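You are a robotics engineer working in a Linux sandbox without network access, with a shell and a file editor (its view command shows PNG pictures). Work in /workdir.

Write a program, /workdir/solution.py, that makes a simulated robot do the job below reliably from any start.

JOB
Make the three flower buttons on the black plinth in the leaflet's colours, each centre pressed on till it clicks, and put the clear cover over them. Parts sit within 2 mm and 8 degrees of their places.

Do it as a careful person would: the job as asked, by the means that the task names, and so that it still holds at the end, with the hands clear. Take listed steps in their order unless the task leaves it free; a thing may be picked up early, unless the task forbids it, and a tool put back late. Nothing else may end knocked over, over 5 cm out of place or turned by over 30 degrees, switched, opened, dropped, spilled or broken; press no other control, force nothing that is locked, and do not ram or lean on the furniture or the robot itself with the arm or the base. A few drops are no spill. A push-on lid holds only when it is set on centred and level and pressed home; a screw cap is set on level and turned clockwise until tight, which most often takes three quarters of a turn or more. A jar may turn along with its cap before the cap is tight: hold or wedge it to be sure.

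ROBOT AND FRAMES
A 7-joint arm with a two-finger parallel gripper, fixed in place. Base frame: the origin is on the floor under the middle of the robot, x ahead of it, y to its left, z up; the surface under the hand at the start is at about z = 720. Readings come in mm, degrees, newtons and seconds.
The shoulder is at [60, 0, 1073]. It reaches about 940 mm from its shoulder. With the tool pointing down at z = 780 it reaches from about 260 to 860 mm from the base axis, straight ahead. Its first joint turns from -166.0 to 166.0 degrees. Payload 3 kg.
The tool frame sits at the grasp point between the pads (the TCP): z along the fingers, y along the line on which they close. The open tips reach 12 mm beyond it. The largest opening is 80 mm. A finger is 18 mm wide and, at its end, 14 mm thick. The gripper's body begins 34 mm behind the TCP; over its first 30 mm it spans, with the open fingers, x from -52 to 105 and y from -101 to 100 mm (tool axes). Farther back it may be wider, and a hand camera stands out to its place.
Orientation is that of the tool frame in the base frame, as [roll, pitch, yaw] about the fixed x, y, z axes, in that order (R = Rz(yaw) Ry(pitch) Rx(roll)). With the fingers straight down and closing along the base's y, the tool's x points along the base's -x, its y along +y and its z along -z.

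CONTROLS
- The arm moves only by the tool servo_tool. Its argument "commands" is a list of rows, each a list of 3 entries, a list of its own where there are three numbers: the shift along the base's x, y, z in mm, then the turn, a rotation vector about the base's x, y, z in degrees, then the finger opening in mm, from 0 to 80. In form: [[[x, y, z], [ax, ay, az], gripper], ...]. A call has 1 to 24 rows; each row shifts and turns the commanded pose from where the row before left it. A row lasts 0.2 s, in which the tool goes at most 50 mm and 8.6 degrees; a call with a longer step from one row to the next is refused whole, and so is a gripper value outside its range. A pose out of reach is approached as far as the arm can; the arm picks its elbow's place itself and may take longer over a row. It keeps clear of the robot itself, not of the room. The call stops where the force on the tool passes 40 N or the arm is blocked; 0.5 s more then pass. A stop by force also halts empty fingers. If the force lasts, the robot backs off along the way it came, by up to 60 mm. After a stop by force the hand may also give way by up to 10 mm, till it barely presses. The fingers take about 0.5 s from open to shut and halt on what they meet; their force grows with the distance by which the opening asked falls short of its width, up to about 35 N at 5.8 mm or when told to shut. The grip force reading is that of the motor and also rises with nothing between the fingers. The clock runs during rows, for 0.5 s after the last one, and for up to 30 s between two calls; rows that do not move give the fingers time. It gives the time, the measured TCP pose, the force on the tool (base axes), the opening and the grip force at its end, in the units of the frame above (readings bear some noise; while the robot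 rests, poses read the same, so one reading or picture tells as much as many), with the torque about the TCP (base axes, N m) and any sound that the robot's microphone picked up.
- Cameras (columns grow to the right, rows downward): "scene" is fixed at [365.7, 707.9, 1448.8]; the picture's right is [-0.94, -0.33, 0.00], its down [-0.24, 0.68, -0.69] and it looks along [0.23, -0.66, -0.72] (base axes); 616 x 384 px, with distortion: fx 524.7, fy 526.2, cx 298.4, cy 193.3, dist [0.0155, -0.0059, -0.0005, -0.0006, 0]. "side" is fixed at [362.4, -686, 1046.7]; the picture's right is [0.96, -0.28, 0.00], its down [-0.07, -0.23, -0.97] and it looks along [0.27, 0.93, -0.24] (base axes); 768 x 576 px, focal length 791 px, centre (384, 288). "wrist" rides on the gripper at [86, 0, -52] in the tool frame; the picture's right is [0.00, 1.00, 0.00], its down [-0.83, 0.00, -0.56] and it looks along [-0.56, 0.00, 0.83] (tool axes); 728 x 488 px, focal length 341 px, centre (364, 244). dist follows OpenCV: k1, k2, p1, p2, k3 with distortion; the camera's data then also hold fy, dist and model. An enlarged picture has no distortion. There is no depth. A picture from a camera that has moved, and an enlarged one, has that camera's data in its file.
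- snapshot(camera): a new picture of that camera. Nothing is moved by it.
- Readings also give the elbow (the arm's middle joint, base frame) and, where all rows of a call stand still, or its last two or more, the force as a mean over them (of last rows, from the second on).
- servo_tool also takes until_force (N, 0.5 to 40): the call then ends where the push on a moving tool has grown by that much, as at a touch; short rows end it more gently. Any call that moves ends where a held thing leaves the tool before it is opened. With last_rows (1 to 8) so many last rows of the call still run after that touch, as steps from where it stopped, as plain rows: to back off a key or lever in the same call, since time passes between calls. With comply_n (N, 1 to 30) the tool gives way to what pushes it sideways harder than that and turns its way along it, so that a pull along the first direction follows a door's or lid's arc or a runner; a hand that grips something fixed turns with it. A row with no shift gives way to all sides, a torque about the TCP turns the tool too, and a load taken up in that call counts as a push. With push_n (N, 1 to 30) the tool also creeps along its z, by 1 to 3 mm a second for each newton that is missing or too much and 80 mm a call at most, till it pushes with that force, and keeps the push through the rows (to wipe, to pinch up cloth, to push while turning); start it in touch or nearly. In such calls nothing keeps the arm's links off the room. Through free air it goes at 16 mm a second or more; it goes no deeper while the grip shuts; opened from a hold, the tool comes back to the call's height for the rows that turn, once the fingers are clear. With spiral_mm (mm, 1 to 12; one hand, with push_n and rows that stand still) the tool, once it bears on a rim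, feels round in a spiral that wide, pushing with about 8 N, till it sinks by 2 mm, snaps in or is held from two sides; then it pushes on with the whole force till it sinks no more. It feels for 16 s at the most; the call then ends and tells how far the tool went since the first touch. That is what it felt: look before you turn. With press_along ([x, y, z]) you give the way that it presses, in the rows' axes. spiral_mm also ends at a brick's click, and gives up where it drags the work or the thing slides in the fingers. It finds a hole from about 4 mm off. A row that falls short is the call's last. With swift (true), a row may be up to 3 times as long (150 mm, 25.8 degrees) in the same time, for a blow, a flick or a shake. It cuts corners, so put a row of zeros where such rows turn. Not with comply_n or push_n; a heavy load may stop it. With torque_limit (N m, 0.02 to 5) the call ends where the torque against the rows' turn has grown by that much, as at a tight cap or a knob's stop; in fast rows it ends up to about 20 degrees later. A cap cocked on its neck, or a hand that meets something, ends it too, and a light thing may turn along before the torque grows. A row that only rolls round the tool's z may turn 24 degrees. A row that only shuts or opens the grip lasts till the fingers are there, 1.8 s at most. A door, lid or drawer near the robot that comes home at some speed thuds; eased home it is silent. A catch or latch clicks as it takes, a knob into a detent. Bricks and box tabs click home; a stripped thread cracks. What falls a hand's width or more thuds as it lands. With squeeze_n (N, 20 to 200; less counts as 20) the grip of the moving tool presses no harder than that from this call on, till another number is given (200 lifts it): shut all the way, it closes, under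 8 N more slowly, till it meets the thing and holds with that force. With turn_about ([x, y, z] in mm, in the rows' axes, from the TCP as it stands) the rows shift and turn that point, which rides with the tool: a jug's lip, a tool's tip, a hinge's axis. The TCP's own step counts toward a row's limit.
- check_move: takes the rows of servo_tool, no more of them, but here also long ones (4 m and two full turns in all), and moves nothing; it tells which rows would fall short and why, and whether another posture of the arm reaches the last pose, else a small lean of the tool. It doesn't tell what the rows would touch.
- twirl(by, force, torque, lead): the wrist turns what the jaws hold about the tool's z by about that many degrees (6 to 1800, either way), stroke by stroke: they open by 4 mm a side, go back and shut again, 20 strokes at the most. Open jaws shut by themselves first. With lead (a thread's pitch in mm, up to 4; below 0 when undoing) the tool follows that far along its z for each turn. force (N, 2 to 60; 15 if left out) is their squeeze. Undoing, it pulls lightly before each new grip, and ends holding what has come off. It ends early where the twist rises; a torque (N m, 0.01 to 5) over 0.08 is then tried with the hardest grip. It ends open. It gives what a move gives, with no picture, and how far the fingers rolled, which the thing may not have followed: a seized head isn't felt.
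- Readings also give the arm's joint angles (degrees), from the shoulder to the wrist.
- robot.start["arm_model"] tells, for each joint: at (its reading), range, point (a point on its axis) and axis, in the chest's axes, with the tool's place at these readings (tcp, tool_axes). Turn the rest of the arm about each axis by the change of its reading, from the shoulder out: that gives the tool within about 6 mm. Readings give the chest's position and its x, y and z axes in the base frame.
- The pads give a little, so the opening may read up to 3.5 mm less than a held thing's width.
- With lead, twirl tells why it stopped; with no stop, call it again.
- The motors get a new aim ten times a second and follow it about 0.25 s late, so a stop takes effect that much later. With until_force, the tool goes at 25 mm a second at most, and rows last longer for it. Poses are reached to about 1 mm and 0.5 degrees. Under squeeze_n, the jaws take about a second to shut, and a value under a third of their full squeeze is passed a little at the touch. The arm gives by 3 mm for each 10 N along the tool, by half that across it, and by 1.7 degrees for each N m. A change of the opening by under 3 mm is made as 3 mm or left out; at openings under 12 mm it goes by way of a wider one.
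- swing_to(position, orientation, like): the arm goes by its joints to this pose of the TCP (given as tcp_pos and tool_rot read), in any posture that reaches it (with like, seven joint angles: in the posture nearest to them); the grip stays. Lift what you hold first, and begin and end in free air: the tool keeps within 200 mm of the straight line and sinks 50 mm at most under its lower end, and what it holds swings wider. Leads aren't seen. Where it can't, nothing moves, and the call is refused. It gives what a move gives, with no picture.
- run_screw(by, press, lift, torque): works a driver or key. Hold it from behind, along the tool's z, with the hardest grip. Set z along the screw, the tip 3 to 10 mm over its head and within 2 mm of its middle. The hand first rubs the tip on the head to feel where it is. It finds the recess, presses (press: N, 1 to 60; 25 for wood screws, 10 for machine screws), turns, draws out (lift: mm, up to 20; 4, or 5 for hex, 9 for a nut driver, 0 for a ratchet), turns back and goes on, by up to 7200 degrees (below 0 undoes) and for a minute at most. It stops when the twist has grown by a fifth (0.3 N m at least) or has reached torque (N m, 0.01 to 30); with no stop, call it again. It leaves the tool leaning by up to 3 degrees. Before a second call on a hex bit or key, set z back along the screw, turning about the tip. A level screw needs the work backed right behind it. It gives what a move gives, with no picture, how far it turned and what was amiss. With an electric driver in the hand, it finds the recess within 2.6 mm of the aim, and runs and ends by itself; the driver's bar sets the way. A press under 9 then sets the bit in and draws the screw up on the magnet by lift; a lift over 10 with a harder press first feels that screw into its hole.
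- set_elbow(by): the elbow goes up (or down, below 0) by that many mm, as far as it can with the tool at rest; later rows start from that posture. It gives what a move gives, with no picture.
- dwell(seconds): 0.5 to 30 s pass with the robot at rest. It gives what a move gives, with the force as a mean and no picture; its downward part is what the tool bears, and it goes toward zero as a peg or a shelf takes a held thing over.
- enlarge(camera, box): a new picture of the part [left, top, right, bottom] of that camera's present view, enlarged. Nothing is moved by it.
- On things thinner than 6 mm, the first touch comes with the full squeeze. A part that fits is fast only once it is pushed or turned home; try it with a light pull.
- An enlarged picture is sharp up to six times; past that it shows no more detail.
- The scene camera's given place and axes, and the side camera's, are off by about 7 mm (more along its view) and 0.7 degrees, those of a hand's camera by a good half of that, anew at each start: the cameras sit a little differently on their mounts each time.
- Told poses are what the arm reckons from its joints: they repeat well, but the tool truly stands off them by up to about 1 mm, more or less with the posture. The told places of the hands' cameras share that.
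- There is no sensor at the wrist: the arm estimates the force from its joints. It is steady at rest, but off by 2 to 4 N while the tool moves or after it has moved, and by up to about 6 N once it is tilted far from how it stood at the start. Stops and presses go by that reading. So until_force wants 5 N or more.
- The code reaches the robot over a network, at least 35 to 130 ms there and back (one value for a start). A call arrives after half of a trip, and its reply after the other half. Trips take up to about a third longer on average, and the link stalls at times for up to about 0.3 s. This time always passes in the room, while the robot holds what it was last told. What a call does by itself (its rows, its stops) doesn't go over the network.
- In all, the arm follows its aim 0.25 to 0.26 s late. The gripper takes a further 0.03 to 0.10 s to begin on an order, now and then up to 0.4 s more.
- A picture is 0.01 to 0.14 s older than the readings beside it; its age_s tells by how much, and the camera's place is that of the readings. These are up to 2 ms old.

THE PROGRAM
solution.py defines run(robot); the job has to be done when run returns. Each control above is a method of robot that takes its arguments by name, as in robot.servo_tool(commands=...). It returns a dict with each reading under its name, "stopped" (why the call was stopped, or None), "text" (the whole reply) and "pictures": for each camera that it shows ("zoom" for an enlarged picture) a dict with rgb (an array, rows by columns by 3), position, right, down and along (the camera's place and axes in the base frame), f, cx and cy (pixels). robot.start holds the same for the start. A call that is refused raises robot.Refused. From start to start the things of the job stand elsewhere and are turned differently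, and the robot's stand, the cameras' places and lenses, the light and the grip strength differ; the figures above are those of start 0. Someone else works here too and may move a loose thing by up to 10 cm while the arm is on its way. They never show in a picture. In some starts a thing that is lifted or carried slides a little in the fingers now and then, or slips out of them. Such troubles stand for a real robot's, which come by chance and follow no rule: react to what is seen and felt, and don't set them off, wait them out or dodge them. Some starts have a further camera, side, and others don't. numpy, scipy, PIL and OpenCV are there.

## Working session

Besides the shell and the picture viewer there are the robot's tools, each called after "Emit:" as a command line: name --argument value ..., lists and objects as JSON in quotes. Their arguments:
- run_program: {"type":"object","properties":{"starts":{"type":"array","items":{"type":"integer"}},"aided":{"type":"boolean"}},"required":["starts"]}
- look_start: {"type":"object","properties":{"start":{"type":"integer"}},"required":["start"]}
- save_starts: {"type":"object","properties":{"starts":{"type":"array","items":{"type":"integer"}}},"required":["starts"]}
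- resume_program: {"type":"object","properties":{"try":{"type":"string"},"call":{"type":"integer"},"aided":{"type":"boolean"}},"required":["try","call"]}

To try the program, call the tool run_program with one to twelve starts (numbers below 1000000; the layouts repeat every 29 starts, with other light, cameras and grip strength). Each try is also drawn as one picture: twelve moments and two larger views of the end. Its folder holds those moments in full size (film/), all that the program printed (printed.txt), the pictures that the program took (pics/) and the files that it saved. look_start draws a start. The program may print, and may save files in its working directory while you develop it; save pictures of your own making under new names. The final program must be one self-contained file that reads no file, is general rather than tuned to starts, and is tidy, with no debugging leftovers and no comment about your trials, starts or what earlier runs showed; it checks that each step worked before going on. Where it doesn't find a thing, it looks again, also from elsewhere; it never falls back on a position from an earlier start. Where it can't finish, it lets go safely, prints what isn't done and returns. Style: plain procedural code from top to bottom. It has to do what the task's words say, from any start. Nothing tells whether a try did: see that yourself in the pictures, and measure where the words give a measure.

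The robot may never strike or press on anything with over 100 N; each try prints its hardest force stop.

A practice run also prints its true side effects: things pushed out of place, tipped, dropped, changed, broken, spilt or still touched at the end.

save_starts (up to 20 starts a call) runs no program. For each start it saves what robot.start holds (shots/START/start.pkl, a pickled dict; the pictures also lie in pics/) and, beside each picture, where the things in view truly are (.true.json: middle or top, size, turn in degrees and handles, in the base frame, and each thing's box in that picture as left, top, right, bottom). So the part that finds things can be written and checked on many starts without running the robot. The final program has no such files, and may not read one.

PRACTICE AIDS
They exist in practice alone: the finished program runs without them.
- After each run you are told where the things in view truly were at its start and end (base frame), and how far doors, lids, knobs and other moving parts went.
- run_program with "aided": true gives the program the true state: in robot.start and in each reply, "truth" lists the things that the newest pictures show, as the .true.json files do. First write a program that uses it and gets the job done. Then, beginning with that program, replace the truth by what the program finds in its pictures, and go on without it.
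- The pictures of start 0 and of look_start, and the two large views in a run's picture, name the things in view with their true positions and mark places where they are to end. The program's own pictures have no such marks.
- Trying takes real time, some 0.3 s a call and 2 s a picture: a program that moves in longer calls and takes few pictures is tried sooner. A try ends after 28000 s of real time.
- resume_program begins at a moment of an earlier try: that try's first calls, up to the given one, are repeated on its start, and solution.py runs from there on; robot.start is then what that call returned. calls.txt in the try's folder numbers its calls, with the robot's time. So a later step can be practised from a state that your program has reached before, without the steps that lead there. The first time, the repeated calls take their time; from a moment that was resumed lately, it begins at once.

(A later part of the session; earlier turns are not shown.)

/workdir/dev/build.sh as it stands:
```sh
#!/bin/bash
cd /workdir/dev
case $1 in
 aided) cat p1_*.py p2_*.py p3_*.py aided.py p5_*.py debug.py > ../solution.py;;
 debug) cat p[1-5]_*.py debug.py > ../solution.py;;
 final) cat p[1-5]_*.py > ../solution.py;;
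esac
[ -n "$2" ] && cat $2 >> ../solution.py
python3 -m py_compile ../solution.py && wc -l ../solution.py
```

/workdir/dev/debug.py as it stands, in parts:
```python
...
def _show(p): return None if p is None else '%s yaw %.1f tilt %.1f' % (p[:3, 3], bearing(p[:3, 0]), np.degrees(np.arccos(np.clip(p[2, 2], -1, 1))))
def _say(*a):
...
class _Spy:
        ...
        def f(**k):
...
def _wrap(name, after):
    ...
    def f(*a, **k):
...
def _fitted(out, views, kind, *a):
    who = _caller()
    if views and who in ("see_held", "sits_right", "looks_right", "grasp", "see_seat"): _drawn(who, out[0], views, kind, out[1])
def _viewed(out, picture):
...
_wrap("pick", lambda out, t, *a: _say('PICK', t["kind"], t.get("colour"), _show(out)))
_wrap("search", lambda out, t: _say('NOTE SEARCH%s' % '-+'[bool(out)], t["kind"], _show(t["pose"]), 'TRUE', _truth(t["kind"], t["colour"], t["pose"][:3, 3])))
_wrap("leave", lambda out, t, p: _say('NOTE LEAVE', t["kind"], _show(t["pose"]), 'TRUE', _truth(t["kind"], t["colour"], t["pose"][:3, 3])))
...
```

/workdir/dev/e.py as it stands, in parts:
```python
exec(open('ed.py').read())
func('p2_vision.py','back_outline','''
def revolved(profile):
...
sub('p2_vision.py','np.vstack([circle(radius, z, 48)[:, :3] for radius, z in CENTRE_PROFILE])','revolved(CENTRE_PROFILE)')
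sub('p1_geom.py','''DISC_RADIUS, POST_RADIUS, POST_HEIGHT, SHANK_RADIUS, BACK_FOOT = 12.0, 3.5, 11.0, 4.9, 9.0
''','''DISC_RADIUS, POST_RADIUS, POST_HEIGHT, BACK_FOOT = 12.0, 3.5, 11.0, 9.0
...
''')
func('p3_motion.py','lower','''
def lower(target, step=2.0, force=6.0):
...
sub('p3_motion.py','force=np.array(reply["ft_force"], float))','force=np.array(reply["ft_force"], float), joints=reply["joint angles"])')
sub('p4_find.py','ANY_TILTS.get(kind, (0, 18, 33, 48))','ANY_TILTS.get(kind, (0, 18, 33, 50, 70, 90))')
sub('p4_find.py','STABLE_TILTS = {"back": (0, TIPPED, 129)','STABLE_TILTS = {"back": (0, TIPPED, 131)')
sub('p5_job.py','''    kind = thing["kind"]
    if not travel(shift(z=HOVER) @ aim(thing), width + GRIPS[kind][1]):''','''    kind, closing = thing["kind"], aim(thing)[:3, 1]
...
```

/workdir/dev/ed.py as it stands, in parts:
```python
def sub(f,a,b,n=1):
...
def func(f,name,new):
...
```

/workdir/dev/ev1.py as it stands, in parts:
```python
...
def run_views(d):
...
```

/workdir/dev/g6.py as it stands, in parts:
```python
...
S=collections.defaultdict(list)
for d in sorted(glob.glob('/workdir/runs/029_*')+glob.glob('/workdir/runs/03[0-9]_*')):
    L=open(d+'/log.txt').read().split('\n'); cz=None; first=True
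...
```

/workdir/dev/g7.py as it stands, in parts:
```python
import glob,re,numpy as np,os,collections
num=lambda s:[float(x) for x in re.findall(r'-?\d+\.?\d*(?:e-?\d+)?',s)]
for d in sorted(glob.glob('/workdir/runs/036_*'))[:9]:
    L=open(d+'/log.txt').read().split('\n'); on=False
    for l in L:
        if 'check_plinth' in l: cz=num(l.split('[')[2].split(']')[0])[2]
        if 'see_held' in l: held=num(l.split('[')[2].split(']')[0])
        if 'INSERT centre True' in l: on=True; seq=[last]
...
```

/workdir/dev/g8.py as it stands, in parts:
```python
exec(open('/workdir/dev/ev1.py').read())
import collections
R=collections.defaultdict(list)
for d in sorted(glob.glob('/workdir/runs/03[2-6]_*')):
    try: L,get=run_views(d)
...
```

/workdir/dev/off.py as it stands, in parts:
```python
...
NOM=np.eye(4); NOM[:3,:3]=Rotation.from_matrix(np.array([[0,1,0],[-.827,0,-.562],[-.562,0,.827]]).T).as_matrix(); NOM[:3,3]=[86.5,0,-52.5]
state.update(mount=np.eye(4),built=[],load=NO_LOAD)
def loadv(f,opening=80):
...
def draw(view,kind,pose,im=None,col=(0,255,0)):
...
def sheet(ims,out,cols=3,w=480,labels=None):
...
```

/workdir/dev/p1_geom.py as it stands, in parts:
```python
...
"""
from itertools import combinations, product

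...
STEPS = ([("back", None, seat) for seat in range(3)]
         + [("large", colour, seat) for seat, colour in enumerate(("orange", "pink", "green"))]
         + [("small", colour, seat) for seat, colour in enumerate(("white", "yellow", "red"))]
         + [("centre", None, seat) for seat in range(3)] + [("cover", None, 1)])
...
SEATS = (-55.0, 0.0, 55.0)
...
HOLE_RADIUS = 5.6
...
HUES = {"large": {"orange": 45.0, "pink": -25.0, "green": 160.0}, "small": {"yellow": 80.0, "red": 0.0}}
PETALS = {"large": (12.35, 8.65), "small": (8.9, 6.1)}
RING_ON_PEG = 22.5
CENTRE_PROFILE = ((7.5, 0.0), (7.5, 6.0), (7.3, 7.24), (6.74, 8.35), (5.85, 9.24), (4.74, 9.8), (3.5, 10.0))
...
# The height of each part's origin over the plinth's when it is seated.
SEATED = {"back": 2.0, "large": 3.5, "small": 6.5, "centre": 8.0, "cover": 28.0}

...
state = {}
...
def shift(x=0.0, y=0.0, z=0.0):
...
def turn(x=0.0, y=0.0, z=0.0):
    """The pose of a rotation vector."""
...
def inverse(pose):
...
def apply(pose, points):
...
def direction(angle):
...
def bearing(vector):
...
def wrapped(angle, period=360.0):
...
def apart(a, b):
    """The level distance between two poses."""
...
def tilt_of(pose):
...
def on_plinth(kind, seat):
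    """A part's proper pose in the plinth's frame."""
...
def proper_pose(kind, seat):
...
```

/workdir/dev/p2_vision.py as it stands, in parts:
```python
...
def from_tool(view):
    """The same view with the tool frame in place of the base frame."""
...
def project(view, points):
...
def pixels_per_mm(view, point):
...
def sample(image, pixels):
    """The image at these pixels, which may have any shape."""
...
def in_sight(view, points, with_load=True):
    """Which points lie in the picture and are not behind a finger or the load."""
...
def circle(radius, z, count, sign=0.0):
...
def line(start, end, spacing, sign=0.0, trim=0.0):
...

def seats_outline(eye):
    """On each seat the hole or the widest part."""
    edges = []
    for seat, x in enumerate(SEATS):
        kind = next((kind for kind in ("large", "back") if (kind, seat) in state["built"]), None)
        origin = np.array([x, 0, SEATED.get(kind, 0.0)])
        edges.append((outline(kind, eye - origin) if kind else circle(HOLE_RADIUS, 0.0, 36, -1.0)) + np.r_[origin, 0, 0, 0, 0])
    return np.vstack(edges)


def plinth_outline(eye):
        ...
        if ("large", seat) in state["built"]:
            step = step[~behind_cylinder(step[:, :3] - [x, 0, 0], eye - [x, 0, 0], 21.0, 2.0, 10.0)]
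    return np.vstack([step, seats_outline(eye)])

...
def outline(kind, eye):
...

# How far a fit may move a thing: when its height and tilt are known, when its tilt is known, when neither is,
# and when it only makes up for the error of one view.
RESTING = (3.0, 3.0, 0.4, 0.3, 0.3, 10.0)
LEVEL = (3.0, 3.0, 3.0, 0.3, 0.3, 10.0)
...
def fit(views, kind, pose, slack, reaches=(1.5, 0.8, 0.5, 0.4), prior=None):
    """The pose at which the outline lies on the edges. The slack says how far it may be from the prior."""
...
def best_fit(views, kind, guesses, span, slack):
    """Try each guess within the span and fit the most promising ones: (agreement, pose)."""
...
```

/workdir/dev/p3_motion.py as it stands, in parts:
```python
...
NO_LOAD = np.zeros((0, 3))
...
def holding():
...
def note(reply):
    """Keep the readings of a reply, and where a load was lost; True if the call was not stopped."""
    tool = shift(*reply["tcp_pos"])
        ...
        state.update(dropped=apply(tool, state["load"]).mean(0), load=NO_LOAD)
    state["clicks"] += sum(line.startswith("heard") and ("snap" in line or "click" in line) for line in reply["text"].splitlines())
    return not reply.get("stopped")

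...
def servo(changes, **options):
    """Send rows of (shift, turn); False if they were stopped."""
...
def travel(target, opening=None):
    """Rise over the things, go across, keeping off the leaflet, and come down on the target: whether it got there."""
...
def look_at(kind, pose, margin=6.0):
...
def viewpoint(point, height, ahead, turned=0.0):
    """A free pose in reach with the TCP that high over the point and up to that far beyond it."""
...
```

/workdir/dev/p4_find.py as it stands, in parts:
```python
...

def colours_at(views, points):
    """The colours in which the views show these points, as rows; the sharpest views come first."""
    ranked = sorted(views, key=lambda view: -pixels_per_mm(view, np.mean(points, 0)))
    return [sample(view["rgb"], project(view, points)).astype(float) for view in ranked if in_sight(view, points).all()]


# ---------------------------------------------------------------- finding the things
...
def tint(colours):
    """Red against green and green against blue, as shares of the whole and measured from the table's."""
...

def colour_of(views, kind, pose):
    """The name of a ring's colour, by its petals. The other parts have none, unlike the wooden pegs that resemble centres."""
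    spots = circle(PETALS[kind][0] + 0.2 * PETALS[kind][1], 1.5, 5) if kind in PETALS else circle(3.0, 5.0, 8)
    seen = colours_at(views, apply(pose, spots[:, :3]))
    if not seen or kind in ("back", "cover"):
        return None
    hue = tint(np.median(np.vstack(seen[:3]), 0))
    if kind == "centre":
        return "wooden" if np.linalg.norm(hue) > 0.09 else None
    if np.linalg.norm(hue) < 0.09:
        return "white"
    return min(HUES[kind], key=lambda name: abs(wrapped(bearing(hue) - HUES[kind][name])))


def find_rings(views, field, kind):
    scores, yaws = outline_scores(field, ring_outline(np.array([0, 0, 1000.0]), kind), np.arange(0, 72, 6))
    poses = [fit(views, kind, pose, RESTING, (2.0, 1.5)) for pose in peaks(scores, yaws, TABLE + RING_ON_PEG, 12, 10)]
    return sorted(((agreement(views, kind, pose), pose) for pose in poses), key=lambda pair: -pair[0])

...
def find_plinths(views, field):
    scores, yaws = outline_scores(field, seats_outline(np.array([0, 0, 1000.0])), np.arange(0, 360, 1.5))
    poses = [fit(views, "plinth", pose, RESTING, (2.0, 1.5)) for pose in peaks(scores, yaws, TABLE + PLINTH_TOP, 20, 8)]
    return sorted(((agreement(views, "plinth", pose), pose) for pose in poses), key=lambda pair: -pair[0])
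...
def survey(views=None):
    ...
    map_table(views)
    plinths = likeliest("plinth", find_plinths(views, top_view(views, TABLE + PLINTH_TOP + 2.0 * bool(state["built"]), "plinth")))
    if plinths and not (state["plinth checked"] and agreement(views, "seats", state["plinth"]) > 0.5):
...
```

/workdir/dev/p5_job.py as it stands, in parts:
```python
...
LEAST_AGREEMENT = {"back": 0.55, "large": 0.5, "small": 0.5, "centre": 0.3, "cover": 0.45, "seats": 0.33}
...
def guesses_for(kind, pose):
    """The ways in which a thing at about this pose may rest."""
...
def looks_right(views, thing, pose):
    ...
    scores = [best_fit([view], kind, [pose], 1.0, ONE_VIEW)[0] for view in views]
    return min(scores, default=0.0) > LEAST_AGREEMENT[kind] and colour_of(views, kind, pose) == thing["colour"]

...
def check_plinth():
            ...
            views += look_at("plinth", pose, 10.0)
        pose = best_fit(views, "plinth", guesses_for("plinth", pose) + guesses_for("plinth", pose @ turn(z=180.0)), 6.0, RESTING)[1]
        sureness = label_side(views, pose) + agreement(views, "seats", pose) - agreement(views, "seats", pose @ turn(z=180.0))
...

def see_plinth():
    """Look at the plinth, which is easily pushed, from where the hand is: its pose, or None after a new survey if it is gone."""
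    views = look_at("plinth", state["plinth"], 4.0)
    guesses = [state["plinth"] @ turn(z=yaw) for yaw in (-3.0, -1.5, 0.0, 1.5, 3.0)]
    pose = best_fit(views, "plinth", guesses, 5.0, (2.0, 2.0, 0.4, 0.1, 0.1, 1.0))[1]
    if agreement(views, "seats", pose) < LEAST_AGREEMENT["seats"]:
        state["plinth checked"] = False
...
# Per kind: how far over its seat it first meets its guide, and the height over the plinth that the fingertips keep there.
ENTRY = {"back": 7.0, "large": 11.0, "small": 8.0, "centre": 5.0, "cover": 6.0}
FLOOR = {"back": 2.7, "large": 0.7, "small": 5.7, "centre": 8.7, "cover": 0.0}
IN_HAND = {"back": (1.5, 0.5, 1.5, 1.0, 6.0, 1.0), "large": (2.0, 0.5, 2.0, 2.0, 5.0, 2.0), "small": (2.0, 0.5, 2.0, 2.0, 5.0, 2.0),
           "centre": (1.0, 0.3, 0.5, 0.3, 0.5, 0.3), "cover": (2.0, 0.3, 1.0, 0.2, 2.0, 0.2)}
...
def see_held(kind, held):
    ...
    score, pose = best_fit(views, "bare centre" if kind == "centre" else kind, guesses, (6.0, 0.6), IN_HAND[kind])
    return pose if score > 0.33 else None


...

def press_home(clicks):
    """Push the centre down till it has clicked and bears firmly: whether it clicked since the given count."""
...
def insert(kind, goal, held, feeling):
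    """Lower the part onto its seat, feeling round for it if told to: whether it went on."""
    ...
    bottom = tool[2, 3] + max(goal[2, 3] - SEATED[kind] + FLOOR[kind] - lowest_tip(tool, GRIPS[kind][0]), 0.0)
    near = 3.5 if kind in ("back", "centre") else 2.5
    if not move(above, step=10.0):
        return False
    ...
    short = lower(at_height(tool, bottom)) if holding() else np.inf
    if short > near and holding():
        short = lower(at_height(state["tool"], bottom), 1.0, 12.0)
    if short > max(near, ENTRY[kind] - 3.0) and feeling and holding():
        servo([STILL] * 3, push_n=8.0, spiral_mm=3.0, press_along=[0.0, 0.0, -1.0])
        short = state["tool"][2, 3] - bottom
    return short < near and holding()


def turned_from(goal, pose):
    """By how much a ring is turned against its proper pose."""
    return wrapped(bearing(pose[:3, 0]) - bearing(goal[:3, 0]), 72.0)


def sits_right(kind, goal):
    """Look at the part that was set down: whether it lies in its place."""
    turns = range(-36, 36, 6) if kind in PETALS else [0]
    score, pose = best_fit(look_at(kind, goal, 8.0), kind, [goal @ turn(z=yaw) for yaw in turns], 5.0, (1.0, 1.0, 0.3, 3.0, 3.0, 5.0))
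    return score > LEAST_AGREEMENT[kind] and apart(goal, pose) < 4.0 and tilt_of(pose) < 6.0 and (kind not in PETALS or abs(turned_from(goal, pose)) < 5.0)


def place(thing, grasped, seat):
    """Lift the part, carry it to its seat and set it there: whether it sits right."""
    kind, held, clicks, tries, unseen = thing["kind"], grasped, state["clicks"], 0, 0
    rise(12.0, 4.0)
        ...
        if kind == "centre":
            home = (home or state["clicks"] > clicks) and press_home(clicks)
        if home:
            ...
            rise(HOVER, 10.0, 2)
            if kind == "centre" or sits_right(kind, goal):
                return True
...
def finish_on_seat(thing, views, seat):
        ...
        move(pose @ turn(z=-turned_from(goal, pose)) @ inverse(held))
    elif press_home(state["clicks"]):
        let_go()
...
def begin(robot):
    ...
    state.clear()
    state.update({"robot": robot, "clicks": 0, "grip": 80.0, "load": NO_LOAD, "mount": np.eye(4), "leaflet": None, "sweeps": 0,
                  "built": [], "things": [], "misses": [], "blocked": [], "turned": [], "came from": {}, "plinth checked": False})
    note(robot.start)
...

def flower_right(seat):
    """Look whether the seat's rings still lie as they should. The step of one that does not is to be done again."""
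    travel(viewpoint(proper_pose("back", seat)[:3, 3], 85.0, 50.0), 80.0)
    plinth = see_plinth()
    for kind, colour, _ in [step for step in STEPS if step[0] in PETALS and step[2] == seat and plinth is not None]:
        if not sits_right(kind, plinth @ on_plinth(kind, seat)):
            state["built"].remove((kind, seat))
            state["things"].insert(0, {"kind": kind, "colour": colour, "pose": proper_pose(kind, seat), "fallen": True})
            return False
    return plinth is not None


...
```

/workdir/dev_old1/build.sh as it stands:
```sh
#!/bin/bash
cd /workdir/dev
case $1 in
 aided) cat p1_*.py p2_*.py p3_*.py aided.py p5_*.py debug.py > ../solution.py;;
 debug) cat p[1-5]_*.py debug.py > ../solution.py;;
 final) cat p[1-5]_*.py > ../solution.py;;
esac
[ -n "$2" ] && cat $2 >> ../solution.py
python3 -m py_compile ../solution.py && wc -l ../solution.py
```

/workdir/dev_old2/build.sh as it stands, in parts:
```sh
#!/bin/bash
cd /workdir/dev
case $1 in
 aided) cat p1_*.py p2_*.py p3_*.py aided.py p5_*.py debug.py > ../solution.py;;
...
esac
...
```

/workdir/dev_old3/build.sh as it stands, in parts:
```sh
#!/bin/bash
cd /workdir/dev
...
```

```bash
cd /workdir/dev && cat > g9.py <<'E'
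exec(open('/workdir/dev/ev1.py').read())
import re
num=lambda s:[float(x) for x in re.findall(r'-?\d+\.?\d*(?:e-?\d+)?',s)]
ims=[];lab=[]
for d in sorted(glob.glob('/workdir/runs/036_*')+glob.glob('/workdir/runs/035_*')):
    L,get=run_views(d); picks={}
    for l in open(d+'/log.txt'):
        if 'PICK' in l and 'yaw' in l: pick=num(l.split('[')[2].split(']')[0])
        if 'see_held' in l: picks[int(l.split()[-1])]=pick
    for who,kind,score,pose,ns in L['fits']:
        if who!='see_held' or kind=='cover': continue
        dx,dz=pose[0,3]-picks[ns[0]][0],pose[2,3]-picks[ns[0]][2]
        if abs(dx+0.5)<1.05 and abs(dz)<1: continue
        v=from_tool(get(ns[0])); k=kind.replace('bare ','')
        out=[]
        for sunk in (0,3,6):
            g=pose.copy(); g[:3,3]=np.add(picks[ns[0]],[0,0,sunk]); s,p=best_fit([v],kind,[g],(6.0,0.6),IN_HAND[k])
            out.append('%.2f(%.1f %.1f)'%(s,p[0,3]-picks[ns[0]][0],p[2,3]-picks[ns[0]][2]))
        print(d[-2:],ns[0],kind,'%.2f(%.1f %.1f)'%(score,dx,dz),'|',*out); ims.append(draw(v,kind,pose)); lab.append('%s %d'%(d[-2:],ns[0]))
sheet(ims[:12],'m.png',4,380,lab)
E
python3 g9.py
```

```text
56 288 bare centre 0.84(-2.1 0.2) | 0.84(-2.1 0.2) 0.56(-5.8 2.9) -0.01(5.9 6.0)
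57 166 large 0.91(-1.7 0.2) | 0.91(-1.7 0.2) 0.91(-3.5 1.5) 0.29(-1.0 6.0)
58 89 large 0.98(-1.3 4.3) | 0.95(0.8 2.5) 0.98(-0.2 3.3) 0.98(-1.4 4.3)
58 224 bare centre 0.52(1.1 0.1) | 0.54(1.1 0.1) 0.48(-2.2 3.0) 0.62(-5.4 6.0)
58 240 bare centre 0.53(0.8 0.1) | 0.53(0.8 0.1) 0.47(-2.3 2.9) 0.63(-5.7 6.1)
58 250 bare centre 0.47(1.0 0.0) | 0.44(0.9 0.0) 0.51(-2.4 3.0) 0.61(-5.6 6.0)
61 88 back 0.83(1.3 0.1) | 0.82(1.5 0.0) 0.72(-0.7 2.0) 0.56(-4.9 6.3)
61 126 large 0.95(-2.4 1.4) | 0.94(-0.3 0.0) 0.94(-2.5 1.4) 0.39(-6.1 5.2)
61 137 large 0.94(-2.7 1.6) | 0.94(-0.4 0.0) 0.94(-2.7 1.6) 0.39(-6.2 5.0)
61 147 large 0.94(-2.5 1.5) | 0.94(-0.5 0.1) 0.94(-2.5 1.5) 0.39(-6.1 5.2)
61 198 small 0.91(-3.1 2.0) | 0.89(-0.3 0.2) 0.90(-3.3 2.1) 0.14(-0.5 6.1)
62 33 back 0.98(0.6 -0.4) | 0.98(0.6 -0.4) 0.62(-2.8 3.4) 0.57(-5.2 6.0)
63 258 bare centre 0.75(0.6 -0.1) | 0.75(0.6 -0.1) 0.54(-3.4 3.0) 0.30(1.9 6.0)
64 92 large 0.92(-2.3 1.3) | 0.92(-0.7 0.0) 0.92(-2.3 1.4) 0.80(-5.7 4.2)
64 155 small 0.83(-2.5 2.1) | 0.82(-0.2 0.2) 0.79(-2.6 2.2) 0.59(-6.0 5.2)
65 129 large 0.99(-1.6 0.1) | 0.99(-1.6 0.1) 0.92(-3.3 1.3) 0.32(-6.2 5.2)
66 31 back 0.98(-0.1 1.2) | 0.98(-0.1 1.2) 0.97(-0.6 1.7) 0.63(-4.4 6.0)
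67 439 bare centre 0.95(-1.9 -0.1) | 0.95(-1.9 -0.1) 0.54(-6.1 3.0) 0.19(1.6 6.0)
69 313 bare centre 0.93(-1.6 -0.3) | 0.93(-1.6 -0.3) 0.60(-5.3 3.0) 0.06(2.3 6.0)
```

View /workdir/dev/m.png

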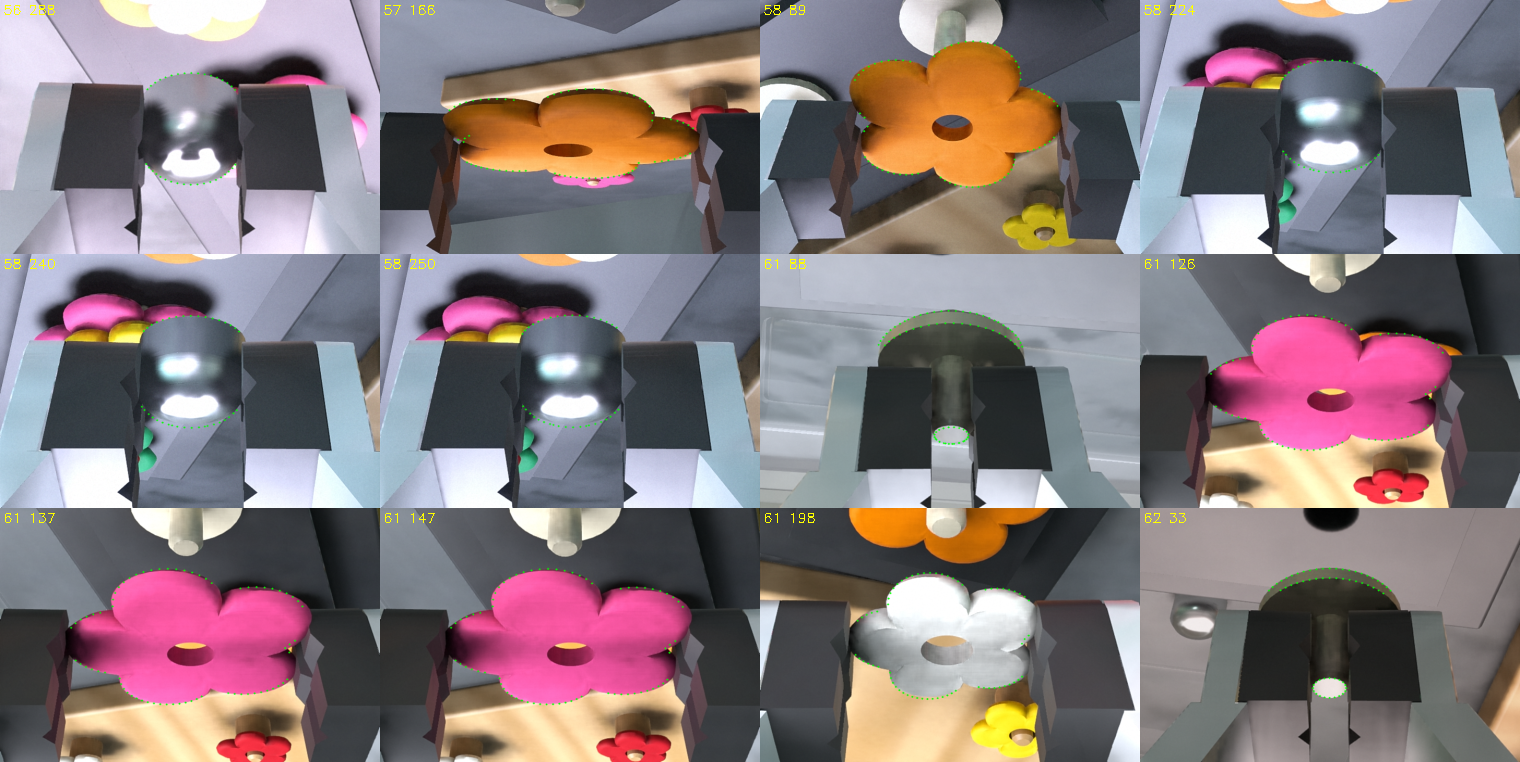

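```bash
cd /workdir/dev && mkdir -p bak36 && cp p[1-5]_*.py debug.py bak36/ && cat ed.py && sed -n 95,171p p1_geom.py | grep -n -A12 "def on_plinth" && cat > e1.py <<'E'
exec(open('ed.py').read())
sub('p1_geom.py','SEATED = {"back": 2.0, "large": 3.5, "small": 6.5, "centre": 8.0, "cover": 28.0}','SEATED = {"back": 3.0, "large": 4.5, "small": 7.5, "centre": 9.0, "cover": 28.0}')
sub('p1_geom.py','RING_ON_PEG = 22.5','RING_ON_PEG = 22.2')
func('p2_vision.py','seats_outline','''def seats_outline(eye):
    """On each seat the hole or the widest part, a ring as it was last seen to be turned."""
    edges = []
    for seat, x in enumerate(SEATS):
        kind = "large" if seat in state["turns"] else next((kind for kind in ("large", "back") if (kind, seat) in state["built"]), None)
        pose = shift(x, 0, SEATED.get(kind, 0.0)) @ turn(z=state["turns"].get(seat, 0.0))
        own = outline(kind, apply(inverse(pose), eye)) if kind else circle(HOLE_RADIUS, 0.0, 36, -1.0)
        edges.append(np.c_[apply(pose, own[:, :3]), own[:, 3:6] @ pose[:3, :3].T, own[:, 6]])
    return np.vstack(edges)
''')
sub('p2_vision.py','21.0, 2.0, 10.0)]','21.0, 3.0, 10.0)]')
sub('p2_vision.py','''# How far a fit may move a thing: when its height and tilt are known, when its tilt is known, when neither is,
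# and when it only makes up for the error of one view.
''','''# How far a fit may move a thing: when it stands square on the table, when its height and tilt are about known,
# when its tilt is, when neither is, and when the fit only makes up for the error of one view.
SQUARE = (3.0, 3.0, 0.4, 0.02, 0.02, 10.0)
''')
func('p4_find.py','colour_of','''def colour_of(views, kind, pose):
    """The name of a ring's colour, by the parts of its rim with the least glare. The other parts have none, unlike a wooden peg."""
    spots = circle(3.0, 5.0, 8)[:, :3]
    if kind in PETALS:
        offset, radius = PETALS[kind]
        petals = np.repeat(np.arange(5) * 72.0, 7)
        spots = offset * direction(petals) + (radius - 1.3) * direction(petals + np.tile(np.linspace(-60, 60, 7), 5)) + [0, 0, 1.0]
    seen = colours_at(views, apply(pose, spots))
    if not seen or kind in ("back", "cover"):
        return None
    if kind == "centre":
        return "wooden" if np.linalg.norm(tint(np.median(np.vstack(seen[:3]), 0))) > 0.09 else None
    hues = tint(np.vstack(seen[:3]))
    hue = np.median(hues[np.argsort(np.linalg.norm(hues, axis=1))[len(hues) // 2:]], 0)
    if np.linalg.norm(hue) < 0.08:
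        return "white"
    return min(HUES[kind], key=lambda name: abs(wrapped(bearing(hue) - HUES[kind][name])))
''')
E
echo
```

```text
def sub(f,a,b,n=1):
    f='/workdir/dev/'+f; s=open(f).read(); assert a in s,(f,a); open(f,'w').write(s.replace(a,b,n))
def func(f,name,new):
    import re
    f='/workdir/dev/'+f; s=open(f).read(); m=re.search(r'^def %s\(.*?(?=^\S|\Z)'%name,s,re.S|re.M); assert m,name
    body=m.group(0); tail=body[len(body.rstrip('\n')):]
    open(f,'w').write(s[:m.start()]+new.strip('\n')+tail+s[m.end():] if new else s[:m.start()]+s[m.end():])
66:def on_plinth(kind, seat):
67-    """A part's proper pose in the plinth's frame."""
68-    return shift(SEATS[seat], 0.0, SEATED[kind]) @ turn(z=36.0 if kind == "small" else 0.0)
69-
70-
71-def proper_pose(kind, seat):
72-    return state["plinth"] @ on_plinth(kind, seat)
73-
74-
75-def steps_left():
76-    return [step for step in STEPS if (step[0], step[2]) not in state["built"]]
77-
```

```bash
cd /workdir/dev && cat >> e1.py <<'E'
func('p4_find.py','colour_of','''def colour_of(views, kind, pose, inset=3.0):
    """A ring's colour, by the spots with the least glare that far within its rim. The other parts have none, unlike a wooden peg."""
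    spots = circle(3.0, 5.0, 8)[:, :3]
    if kind in PETALS:
        offset, radius = PETALS[kind]
        petals = np.repeat(np.arange(5) * 72.0, 5)
        spots = offset * direction(petals) + (radius - inset) * direction(petals + np.tile(np.linspace(-45, 45, 5), 5)) + [0, 0, 1.0]
    seen = colours_at(views, apply(pose, spots))
    if not seen or kind in ("back", "cover"):
        return None
    if kind == "centre":
        return "wooden" if np.linalg.norm(tint(np.median(np.vstack(seen[:3]), 0))) > 0.09 else None
    hues = tint(np.vstack(seen[:3]))
    hue = np.median(hues[np.argsort(np.linalg.norm(hues, axis=1))[len(hues) // 2:]], 0)
    if np.linalg.norm(hue) < 0.07:
        return "white"
    return min(HUES[kind], key=lambda name: abs(wrapped(bearing(hue) - HUES[kind][name])))
''')
func('p4_find.py','colours_at','''def colours_at(views, points):
    """The colours of these points, as rows, in the views that show most of them; the sharpest views come first."""
    ranked = sorted(views, key=lambda view: -pixels_per_mm(view, np.mean(points, 0)))
    shown = [(view, points[in_sight(view, points)]) for view in ranked]
    return [sample(view["rgb"], project(view, seen)).astype(float) for view, seen in shown if len(seen) > 0.8 * len(points)]
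''')
sub('p4_find.py','fit(views, "plinth", pose, RESTING, (2.0, 1.5))','fit(views, "plinth", pose, SQUARE, (2.0, 1.5))')
sub('p4_find.py','PLINTH_TOP + 2.0 * bool(state["built"])','PLINTH_TOP + SEATED["back"] * bool(state["built"])')
J='p5_job.py'
sub(J,'colour_of(views, kind, pose) == thing["colour"]','colour_of(views, kind, pose, 1.3) == thing["colour"]')
sub(J,'guesses_for("plinth", pose @ turn(z=180.0)), 6.0, RESTING)[1]','guesses_for("plinth", pose @ turn(z=180.0)), 6.0, SQUARE)[1]')
sub(J,'''def see_plinth():''','''def turned_from(goal, pose):
    """By how much a ring is turned against its proper pose."""
    return wrapped(bearing(pose[:3, 0]) - bearing(goal[:3, 0]), 72.0)


def seated_fit(views, kind, goal):
    """The fit of a part that lies near its proper pose, a ring turned any way: (agreement, pose)."""
    turns = range(-36, 36, 6) if kind in PETALS else [0]
    return best_fit(views, kind, [goal @ turn(z=yaw) for yaw in turns], 5.0, (1.0, 1.0, 0.3, 3.0, 3.0, 5.0))


def see_plinth():''')
sub(J,'''    guesses = [state["plinth"] @ turn(z=yaw) for yaw in (-3.0, -1.5, 0.0, 1.5, 3.0)]
    pose = best_fit(views, "plinth", guesses, 5.0, (2.0, 2.0, 0.4, 0.1, 0.1, 1.0))[1]
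''','''    rings = {seat: seated_fit(views, "large", proper_pose("large", seat)) for kind, seat in state["built"] if kind == "back"}
    state["turns"] = {seat: turned_from(state["plinth"], pose) for seat, (score, pose) in rings.items() if score > LEAST_AGREEMENT["large"]}
    guesses = [state["plinth"] @ turn(z=yaw) for yaw in (-3.0, -1.5, 0.0, 1.5, 3.0)]
    pose = best_fit(views, "plinth", guesses, 5.0, (2.0, 2.0, 0.12, 0.05, 0.05, 1.0))[1]
''')
sub(J,'''def turned_from(goal, pose):
    """By how much a ring is turned against its proper pose."""
    return wrapped(bearing(pose[:3, 0]) - bearing(goal[:3, 0]), 72.0)


def sits_right(kind, goal):
    """Look at the part that was set down: whether it lies in its place."""
    turns = range(-36, 36, 6) if kind in PETALS else [0]
    score, pose = best_fit(look_at(kind, goal, 8.0), kind, [goal @ turn(z=yaw) for yaw in turns], 5.0, (1.0, 1.0, 0.3, 3.0, 3.0, 5.0))
''','''def sits_right(kind, goal):
    """Look at the part that was set down: whether it lies in its place."""
    score, pose = seated_fit(look_at(kind, goal, 8.0), kind, goal)
''')
sub(J,'ENTRY = {"back": 7.0,','ENTRY = {"back": 6.0,')
sub(J,'FLOOR = {"back": 2.7, "large": 0.7, "small": 5.7, "centre": 8.7, "cover": 0.0}','FLOOR = {"back": 3.5, "large": 0.7, "small": 6.7, "centre": 9.5, "cover": 0.0}')
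sub(J,'''"large": (2.0, 0.5, 2.0, 2.0, 5.0, 2.0), "small": (2.0, 0.5, 2.0, 2.0, 5.0, 2.0),''','''"large": (1.0, 0.5, 1.5, 2.0, 5.0, 2.0), "small": (1.0, 0.5, 1.5, 2.0, 5.0, 2.0),''')
sub(J,'''    return pose if score > 0.33 else None
''','''    # The fingers hide a ring's sides, so its distance from the camera is better known from where it was taken.
    if kind in PETALS:
        pose = fit(views, kind, pose, IN_HAND[kind], (0.8, 0.5, 0.4), held)
    return pose if score > 0.33 else None
''')
func(J,'press_home','''def press_home(seat):
    """Push the centre down till it has clicked and bears firmly: whether it clicked."""
    for _ in range(10):
        if state["force"][2] > (13.0 if seat in state["clicked"] else 26.0) or not servo([np.array([0, 0, -1.5, 0, 0, 0])]):
            break
    return seat in state["clicked"]
''')
sub(J,'''    near = 3.5 if kind in ("back", "centre") else 2.5
''','')
sub(J,'if short > near and holding():','if short > NEAR and holding():')
sub(J,'max(near, ENTRY[kind] - 3.0)','max(NEAR, ENTRY[kind] - 3.0)')
sub(J,'return short < near and holding()','return short < NEAR and holding()')
sub(J,'''IN_HAND = {''','''NEAR = 2.5
IN_HAND = {''')
sub(J,'kind, held, clicks, tries, unseen = thing["kind"], grasped, state["clicks"], 0, 0','kind, held, tries, unseen = thing["kind"], grasped, 0, 0')
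sub(J,'home = (home or state["clicks"] > clicks) and press_home(clicks)','home = (home or seat in state["clicked"]) and press_home(seat)')
sub(J,'if kind == "centre" or sits_right(kind, goal):','if seat in state["clicked"] if kind == "centre" else sits_right(kind, goal):')
sub(J,'elif press_home(state["clicks"]):','elif press_home(seat):')
sub(J,'"clicks": 0, ','"clicked": set(), ')
sub(J,'"came from": {}, ','"turns": {}, "came from": {}, ')
sub('p3_motion.py','''    state["clicks"] += sum(line.startswith("heard") and ("snap" in line or "click" in line) for line in reply["text"].splitlines())
''','''    for sound in re.findall(r"\\b(?:snap|click|pop)", " ".join(line for line in reply["text"].splitlines() if line.startswith("heard"))):
        seat = {min(range(len(SEATS)), key=lambda seat: apart(tool, proper_pose("centre", seat)))}
        state["clicked"] = state["clicked"] - seat if sound == "pop" else state["clicked"] | seat
''')
sub('p3_motion.py','"""Keep the readings of a reply, and where a load was lost; True if the call was not stopped."""','"""Keep the readings of a reply, where a load was lost and which centres were heard to snap on or pop off; True if it was not stopped."""')
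sub('p1_geom.py','from itertools','import re\nfrom itertools')
func(J,'flower_right','''def flower_right(seat):
    """Look whether the seat's rings still lie as they should and its centre holds. A step that has come undone is to be done again."""
    travel(viewpoint(proper_pose("back", seat)[:3, 3], 85.0, 50.0), 80.0)
    plinth = see_plinth()
    for kind, colour, _ in [step for step in STEPS if step[0] in (*PETALS, "centre") and step[2] == seat and plinth is not None]:
        if (kind, seat) in state["built"] and not holds(kind, seat, plinth @ on_plinth(kind, seat)):
            state["built"].remove((kind, seat))
            state["things"].insert(0, {"kind": kind, "colour": colour, "pose": proper_pose(kind, seat), "fallen": True})
            return False
    return plinth is not None
''')
E
python3 e1.py && grep -h "heard" ../runs/03*/log.txt | sed 's/.*heard/heard/' | cut -c1-60 | sort | uniq -c
```

```text
      1 heard: pop
      1 heard: pop !! stops so far: 1, the hardest at 40 N
     64 heard: snap
      2 heard: snap !! stopped in row 3: it sank and bears again, or
      8 heard: snap !! stops so far: 1, the hardest at 40 N
      1 heard: thud !! stopped in row 11: the held thing left the to
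      1 heard: thud !! stopped in row 3: the held thing left the too
      1 heard: thud, thud, thud !! stopped in row 10: the held thing
```

```bash
cd /workdir/dev && cat > e2.py <<'E'
exec(open('ed.py').read())
J='p5_job.py'
func(J,'sits_right','''def sits_right(kind, seat, goal):
    """Whether the part that was set down is seen to lie in its place, or a centre was heard to snap on and not to come off."""
    if kind == "centre":
        return seat in state["clicked"]
    score, pose = seated_fit(look_at(kind, goal, 8.0), kind, goal)
    turned = abs(turned_from(goal, pose)) if kind in PETALS else 0.0
    return score > LEAST_AGREEMENT[kind] and apart(goal, pose) < 4.0 and tilt_of(pose) < 6.0 and turned < 5.0
''')
sub(J,'if seat in state["clicked"] if kind == "centre" else sits_right(kind, goal):','if sits_right(kind, seat, goal):')
func(J,'flower_right','''def flower_right(seat):
    """Check the rings and the centre on a seat. The step of one that no longer sits right is to be done again."""
    travel(viewpoint(proper_pose("back", seat)[:3, 3], 85.0, 50.0), 80.0)
    plinth = see_plinth()
    if plinth is None:
        return False
    for kind, colour, _ in [step for step in STEPS if step[2] == seat and step[0] not in ("back", "cover")]:
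        if (kind, seat) in state["built"] and not sits_right(kind, seat, plinth @ on_plinth(kind, seat)):
            state["built"].remove((kind, seat))
            state["things"].insert(0, {"kind": kind, "colour": colour, "pose": proper_pose(kind, seat), "fallen": True})
            return False
    return True
''')
sub('debug.py','''    if views and who in ("see_held", "sits_right",''','''    if who == "seated_fit": who = _sys._getframe(3).f_code.co_name
    if views and who in ("see_held", "sits_right",''')
sub('debug.py','''_wrap("search",''','''_wrap("see_held", lambda out, k, h: _say('HELD', k, _show(out)))
_wrap("see_plinth", lambda out: state["turns"] and _say('turns', {k: round(v) for k, v in state["turns"].items()}))
_wrap("search",''')
sub('off.py','state.update(mount=np.eye(4),built=[],load=NO_LOAD)','state.update(mount=np.eye(4),built=[],load=NO_LOAD,turns={})')
E
python3 e2.py && grep -n "def _caller" -A4 debug.py && cat d4.py | head -40
```

```text
27:def _caller():
28-    for depth in range(3, 8):
29-        who = _sys._getframe(depth).f_code.co_name
30-        if who[0] != "<" and who != "f": return who
31-def _drawn(who, score, views, kind, pose):
exec(open('/workdir/dev/ds.py').read())
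ims=[];labs=[]
for d in DIRS:
    l=prep(d); s='%3d'%num(d); B=find_backs(l['M']['e729']); C=find_centres(l['M']['e725'],[p for _,p in B[:3]])
    for kind,f in (('back',B),('centre',C)):
        T=[t for t in l['T'] if t['name']=='button '+kind]; s+=' | '
        for t in T:
            if min(np.hypot(*(P[:2,3]-t['centre'][:2])) for _,P in f)>8: ims.insert(0,cv2.getRectSubPix(state['colours'].astype(np.uint8),(60,60),tuple((t['centre'][:2]-state['corner']).tolist()))); labs.insert(0,'%d MISS'%num(d))
        if kind=='back': s=s[:3]; continue
        for i,(sc,P) in enumerate(f[:5]):
            e=min(np.hypot(*(P[:2,3]-t['centre'][:2])) for t in T)
            s+=('%.2f(%.0f) '%(sc,e) if e<8 else 'F%.2f '%sc)
            if e>=8: ims.append(cv2.getRectSubPix(state['colours'].astype(np.uint8),(60,60),tuple((P[:2,3]-state['corner']).tolist()))); labs.append('%d %s %.2f'%(num(d),kind[0],sc))
    print(s,end='\n' if num(d)%2 else '   ')
sheet(ims[:48],'m.png',16,110,labs)
```

```bash
cd /workdir/dev && python3 - <<'E'
exec(open('ed.py').read())
sub('debug.py','''    if who == "seated_fit": who = _sys._getframe(3).f_code.co_name\n''','')
sub('debug.py','if who[0] != "<" and who != "f": return who','if who[0] != "<" and who not in ("f", "seated_fit"): return who')
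E
cat ds.py | head -30; cat > g10.py <<'E'
exec(open('/workdir/dev/ev1.py').read())
import collections
# colours in survey views and in close views, at the true places
S=collections.defaultdict(list); bad=[]
def norm_of(views,kind,pose,inset):
    got={}
    global bearing
    old=np.linalg.norm
    name=colour_of(views,kind,pose,inset)
    offset, radius = PETALS[kind]; petals = np.repeat(np.arange(5) * 72.0, 5)
    spots = offset * direction(petals) + (radius - inset) * direction(petals + np.tile(np.linspace(-45, 45, 5), 5)) + [0, 0, 1.0]
    seen=colours_at(views,apply(pose,spots))
    if not seen: return name,np.nan
    hues=tint(np.vstack(seen[:3])); return name,np.linalg.norm(np.median(hues[np.argsort(np.linalg.norm(hues, axis=1))[len(hues) // 2:]], 0))
for d in sorted(glob.glob('/workdir/runs/03[2-6]_*')+glob.glob('/workdir/runs/029_*')):
    try: L,get=run_views(d)
    except Exception as e: continue
    if not L.get('truths'): continue
    first=sorted(L['views'])[:6]; views=[get(n) for n in first]
    for v in views: v.update(tool=v["told"] @ inverse(state["camera"]), pose=v["told"] @ state["mount"])
    T={t['name']:t for c,tt in L['truths'] if c<=first[-1] for t in tt if 'petal' in t['name']}
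    for nm,t in T.items():
        kind,col=nm.split()[:2]; g=shift(*t['centre'])@turn(z=t['yaw'])
        p=best_fit(views,kind,[g],3.0,RESTING)[1]; name,n=norm_of(views,kind,p,3.0); S['survey',col].append(n)
        if name!=col: bad.append((d[-11:],'survey',col,name))
    for who,kind,score,pose,ns in L['fits']:
        if kind not in PETALS or score<0.7 or who!='looks_right': continue
        n=ns[-1]
        T=[t for c,tt in L['truths'] if abs(c-n)<=1 for t in tt if kind in t['name'] and 'petal' in t['name'] and np.linalg.norm(np.array(t['centre'])-pose[:3,3])<5]
        if not T: continue
        col=T[0]['name'].split()[1]; v=get(n)
        for inset in (1.3,3.0):
            name,x=norm_of([v],kind,pose,inset); S[inset,col].append(x)
            if name!=col: bad.append((d[-11:],n,inset,col,name))
for k in sorted(S,key=str): print(k,len(S[k]),np.nanpercentile(S[k],[0,2,50,98,100]).round(3).tolist())
print(bad)
E
python3 g10.py
```

```text
exec(open('/workdir/dev/off.py').read())
DIRS=sorted([d for d in glob.glob('/workdir/runs/01[1-4]_start*')+glob.glob('/workdir/runs/023_*') if d!='/workdir/runs/012_start6'],key=lambda d:int(d.split('start')[1]))
def num(d): return int(d.split('start')[1])
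def dirof(n): return [d for d in DIRS if num(d)==n][0]
def load(d,tags=None):
    l=pickle.load(open(d+'/log.pkl','rb'))
    files=[f for f in sorted(glob.glob(d+'/pics/*.png'),key=lambda f:int(os.path.basename(f).split('_')[0])) if not os.path.basename(f).startswith('000')]
    keys=sorted(l['views']); assert len(keys)==len(files),(d,len(keys),len(files))
    V=[]
    for k,f in zip(keys,files):
        v=dict(l['views'][k]); v['n']=k; v['file']=f; v.setdefault('tag',('cal',))
        if tags and v['tag'][0] not in tags: continue
        v['rgb']=cv2.imread(f)[:,:,::-1].copy(); v['pose']=v['told'].copy(); V.append(v)
    l['V']=V
    l['camera']=NOM@mount_pose(np.mean([errof(inverse(NOM)@inverse(v['tool'])@v['told']) for v in l['views'].values()],0)); state['camera']=l['camera']
    for v in V: v['tool']=v['told']@inverse(l['camera'])
    T={}
    for tr in [json.load(open(f))['things'] for f in glob.glob('/workdir/shots/%d/pics/*.true.json'%num(d))]+l['truths'][:30]:
        for t in tr:
            if not any(k[0]==t['name'] and np.hypot(k[1]-t['centre'][0],k[2]-t['centre'][1])<5 for k in T): T[(t['name'],*t['centre'][:2])]=t
    l['T']=list(T.values())
    c=json.load(open(d+'/pics/000_scene.json')); p,a=np.array(c['position']),np.array(c['along']); l['aim']=p+a*(720-p[2])/a[2]
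    if os.path.exists('/workdir/dev/mounts.pkl'): l['best']=pickle.load(open('/workdir/dev/mounts.pkl','rb')).get(num(d))
    return l
def tagged(l,*t): return [v for v in l['V'] if v['tag'][0] in t]
def setmount(l,e):
    state['mount']=mount_pose(np.array(e))
    for v in l['V']: v['pose']=v['told']@state['mount']
def true(l,word): return [t for t in l['T'] if word in t['name']]
def errof(M): return np.r_[M[:3,3],Rotation.from_matrix(M[:3,:3]).as_rotvec(degrees=True)]
('survey', 'green') 34 [0.358, 0.361, 0.376, 0.414, 0.416]
('survey', 'orange') 34 [0.197, 0.235, 0.338, 0.407, 0.412]
('survey', 'pink') 34 [0.242, 0.247, 0.313, 0.342, 0.348]
('survey', 'red') 34 [0.396, 0.415, 0.481, 0.552, 0.578]
('survey', 'white') 34 [0.015, 0.015, 0.027, 0.046, 0.046]
('survey', 'yellow') 34 [0.116, 0.128, 0.291, 0.423, 0.427]
(1.3, 'green') 52 [0.367, 0.368, 0.403, 0.449, 0.449]
(1.3, 'orange') 58 [0.278, 0.307, 0.408, 0.427, 0.428]
(1.3, 'pink') 52 [0.187, 0.254, 0.341, 0.363, 0.373]
(1.3, 'red') 89 [0.408, 0.432, 0.506, 0.556, 0.593]
(1.3, 'white') 79 [0.015, 0.017, 0.026, 0.046, 0.046]
(1.3, 'yellow') 82 [0.099, 0.174, 0.397, 0.421, 0.435]
(3.0, 'green') 52 [0.319, 0.331, 0.383, 0.438, 0.447]
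(3.0, 'orange') 58 [0.202, 0.23, 0.375, 0.422, 0.423]
(3.0, 'pink') 52 [0.114, 0.142, 0.328, 0.346, 0.359]
(3.0, 'red') 89 [0.344, 0.379, 0.489, 0.552, 0.6]
(3.0, 'white') 79 [0.013, 0.016, 0.027, 0.046, 0.046]
(3.0, 'yellow') 82 [0.066, 0.093, 0.395, 0.415, 0.433]
[('034_start56', 1179, 3.0, 'yellow', 'white')]
```

```bash
cd /workdir/dev && ./build.sh debug
```

```text
1911 ../solution.py
```

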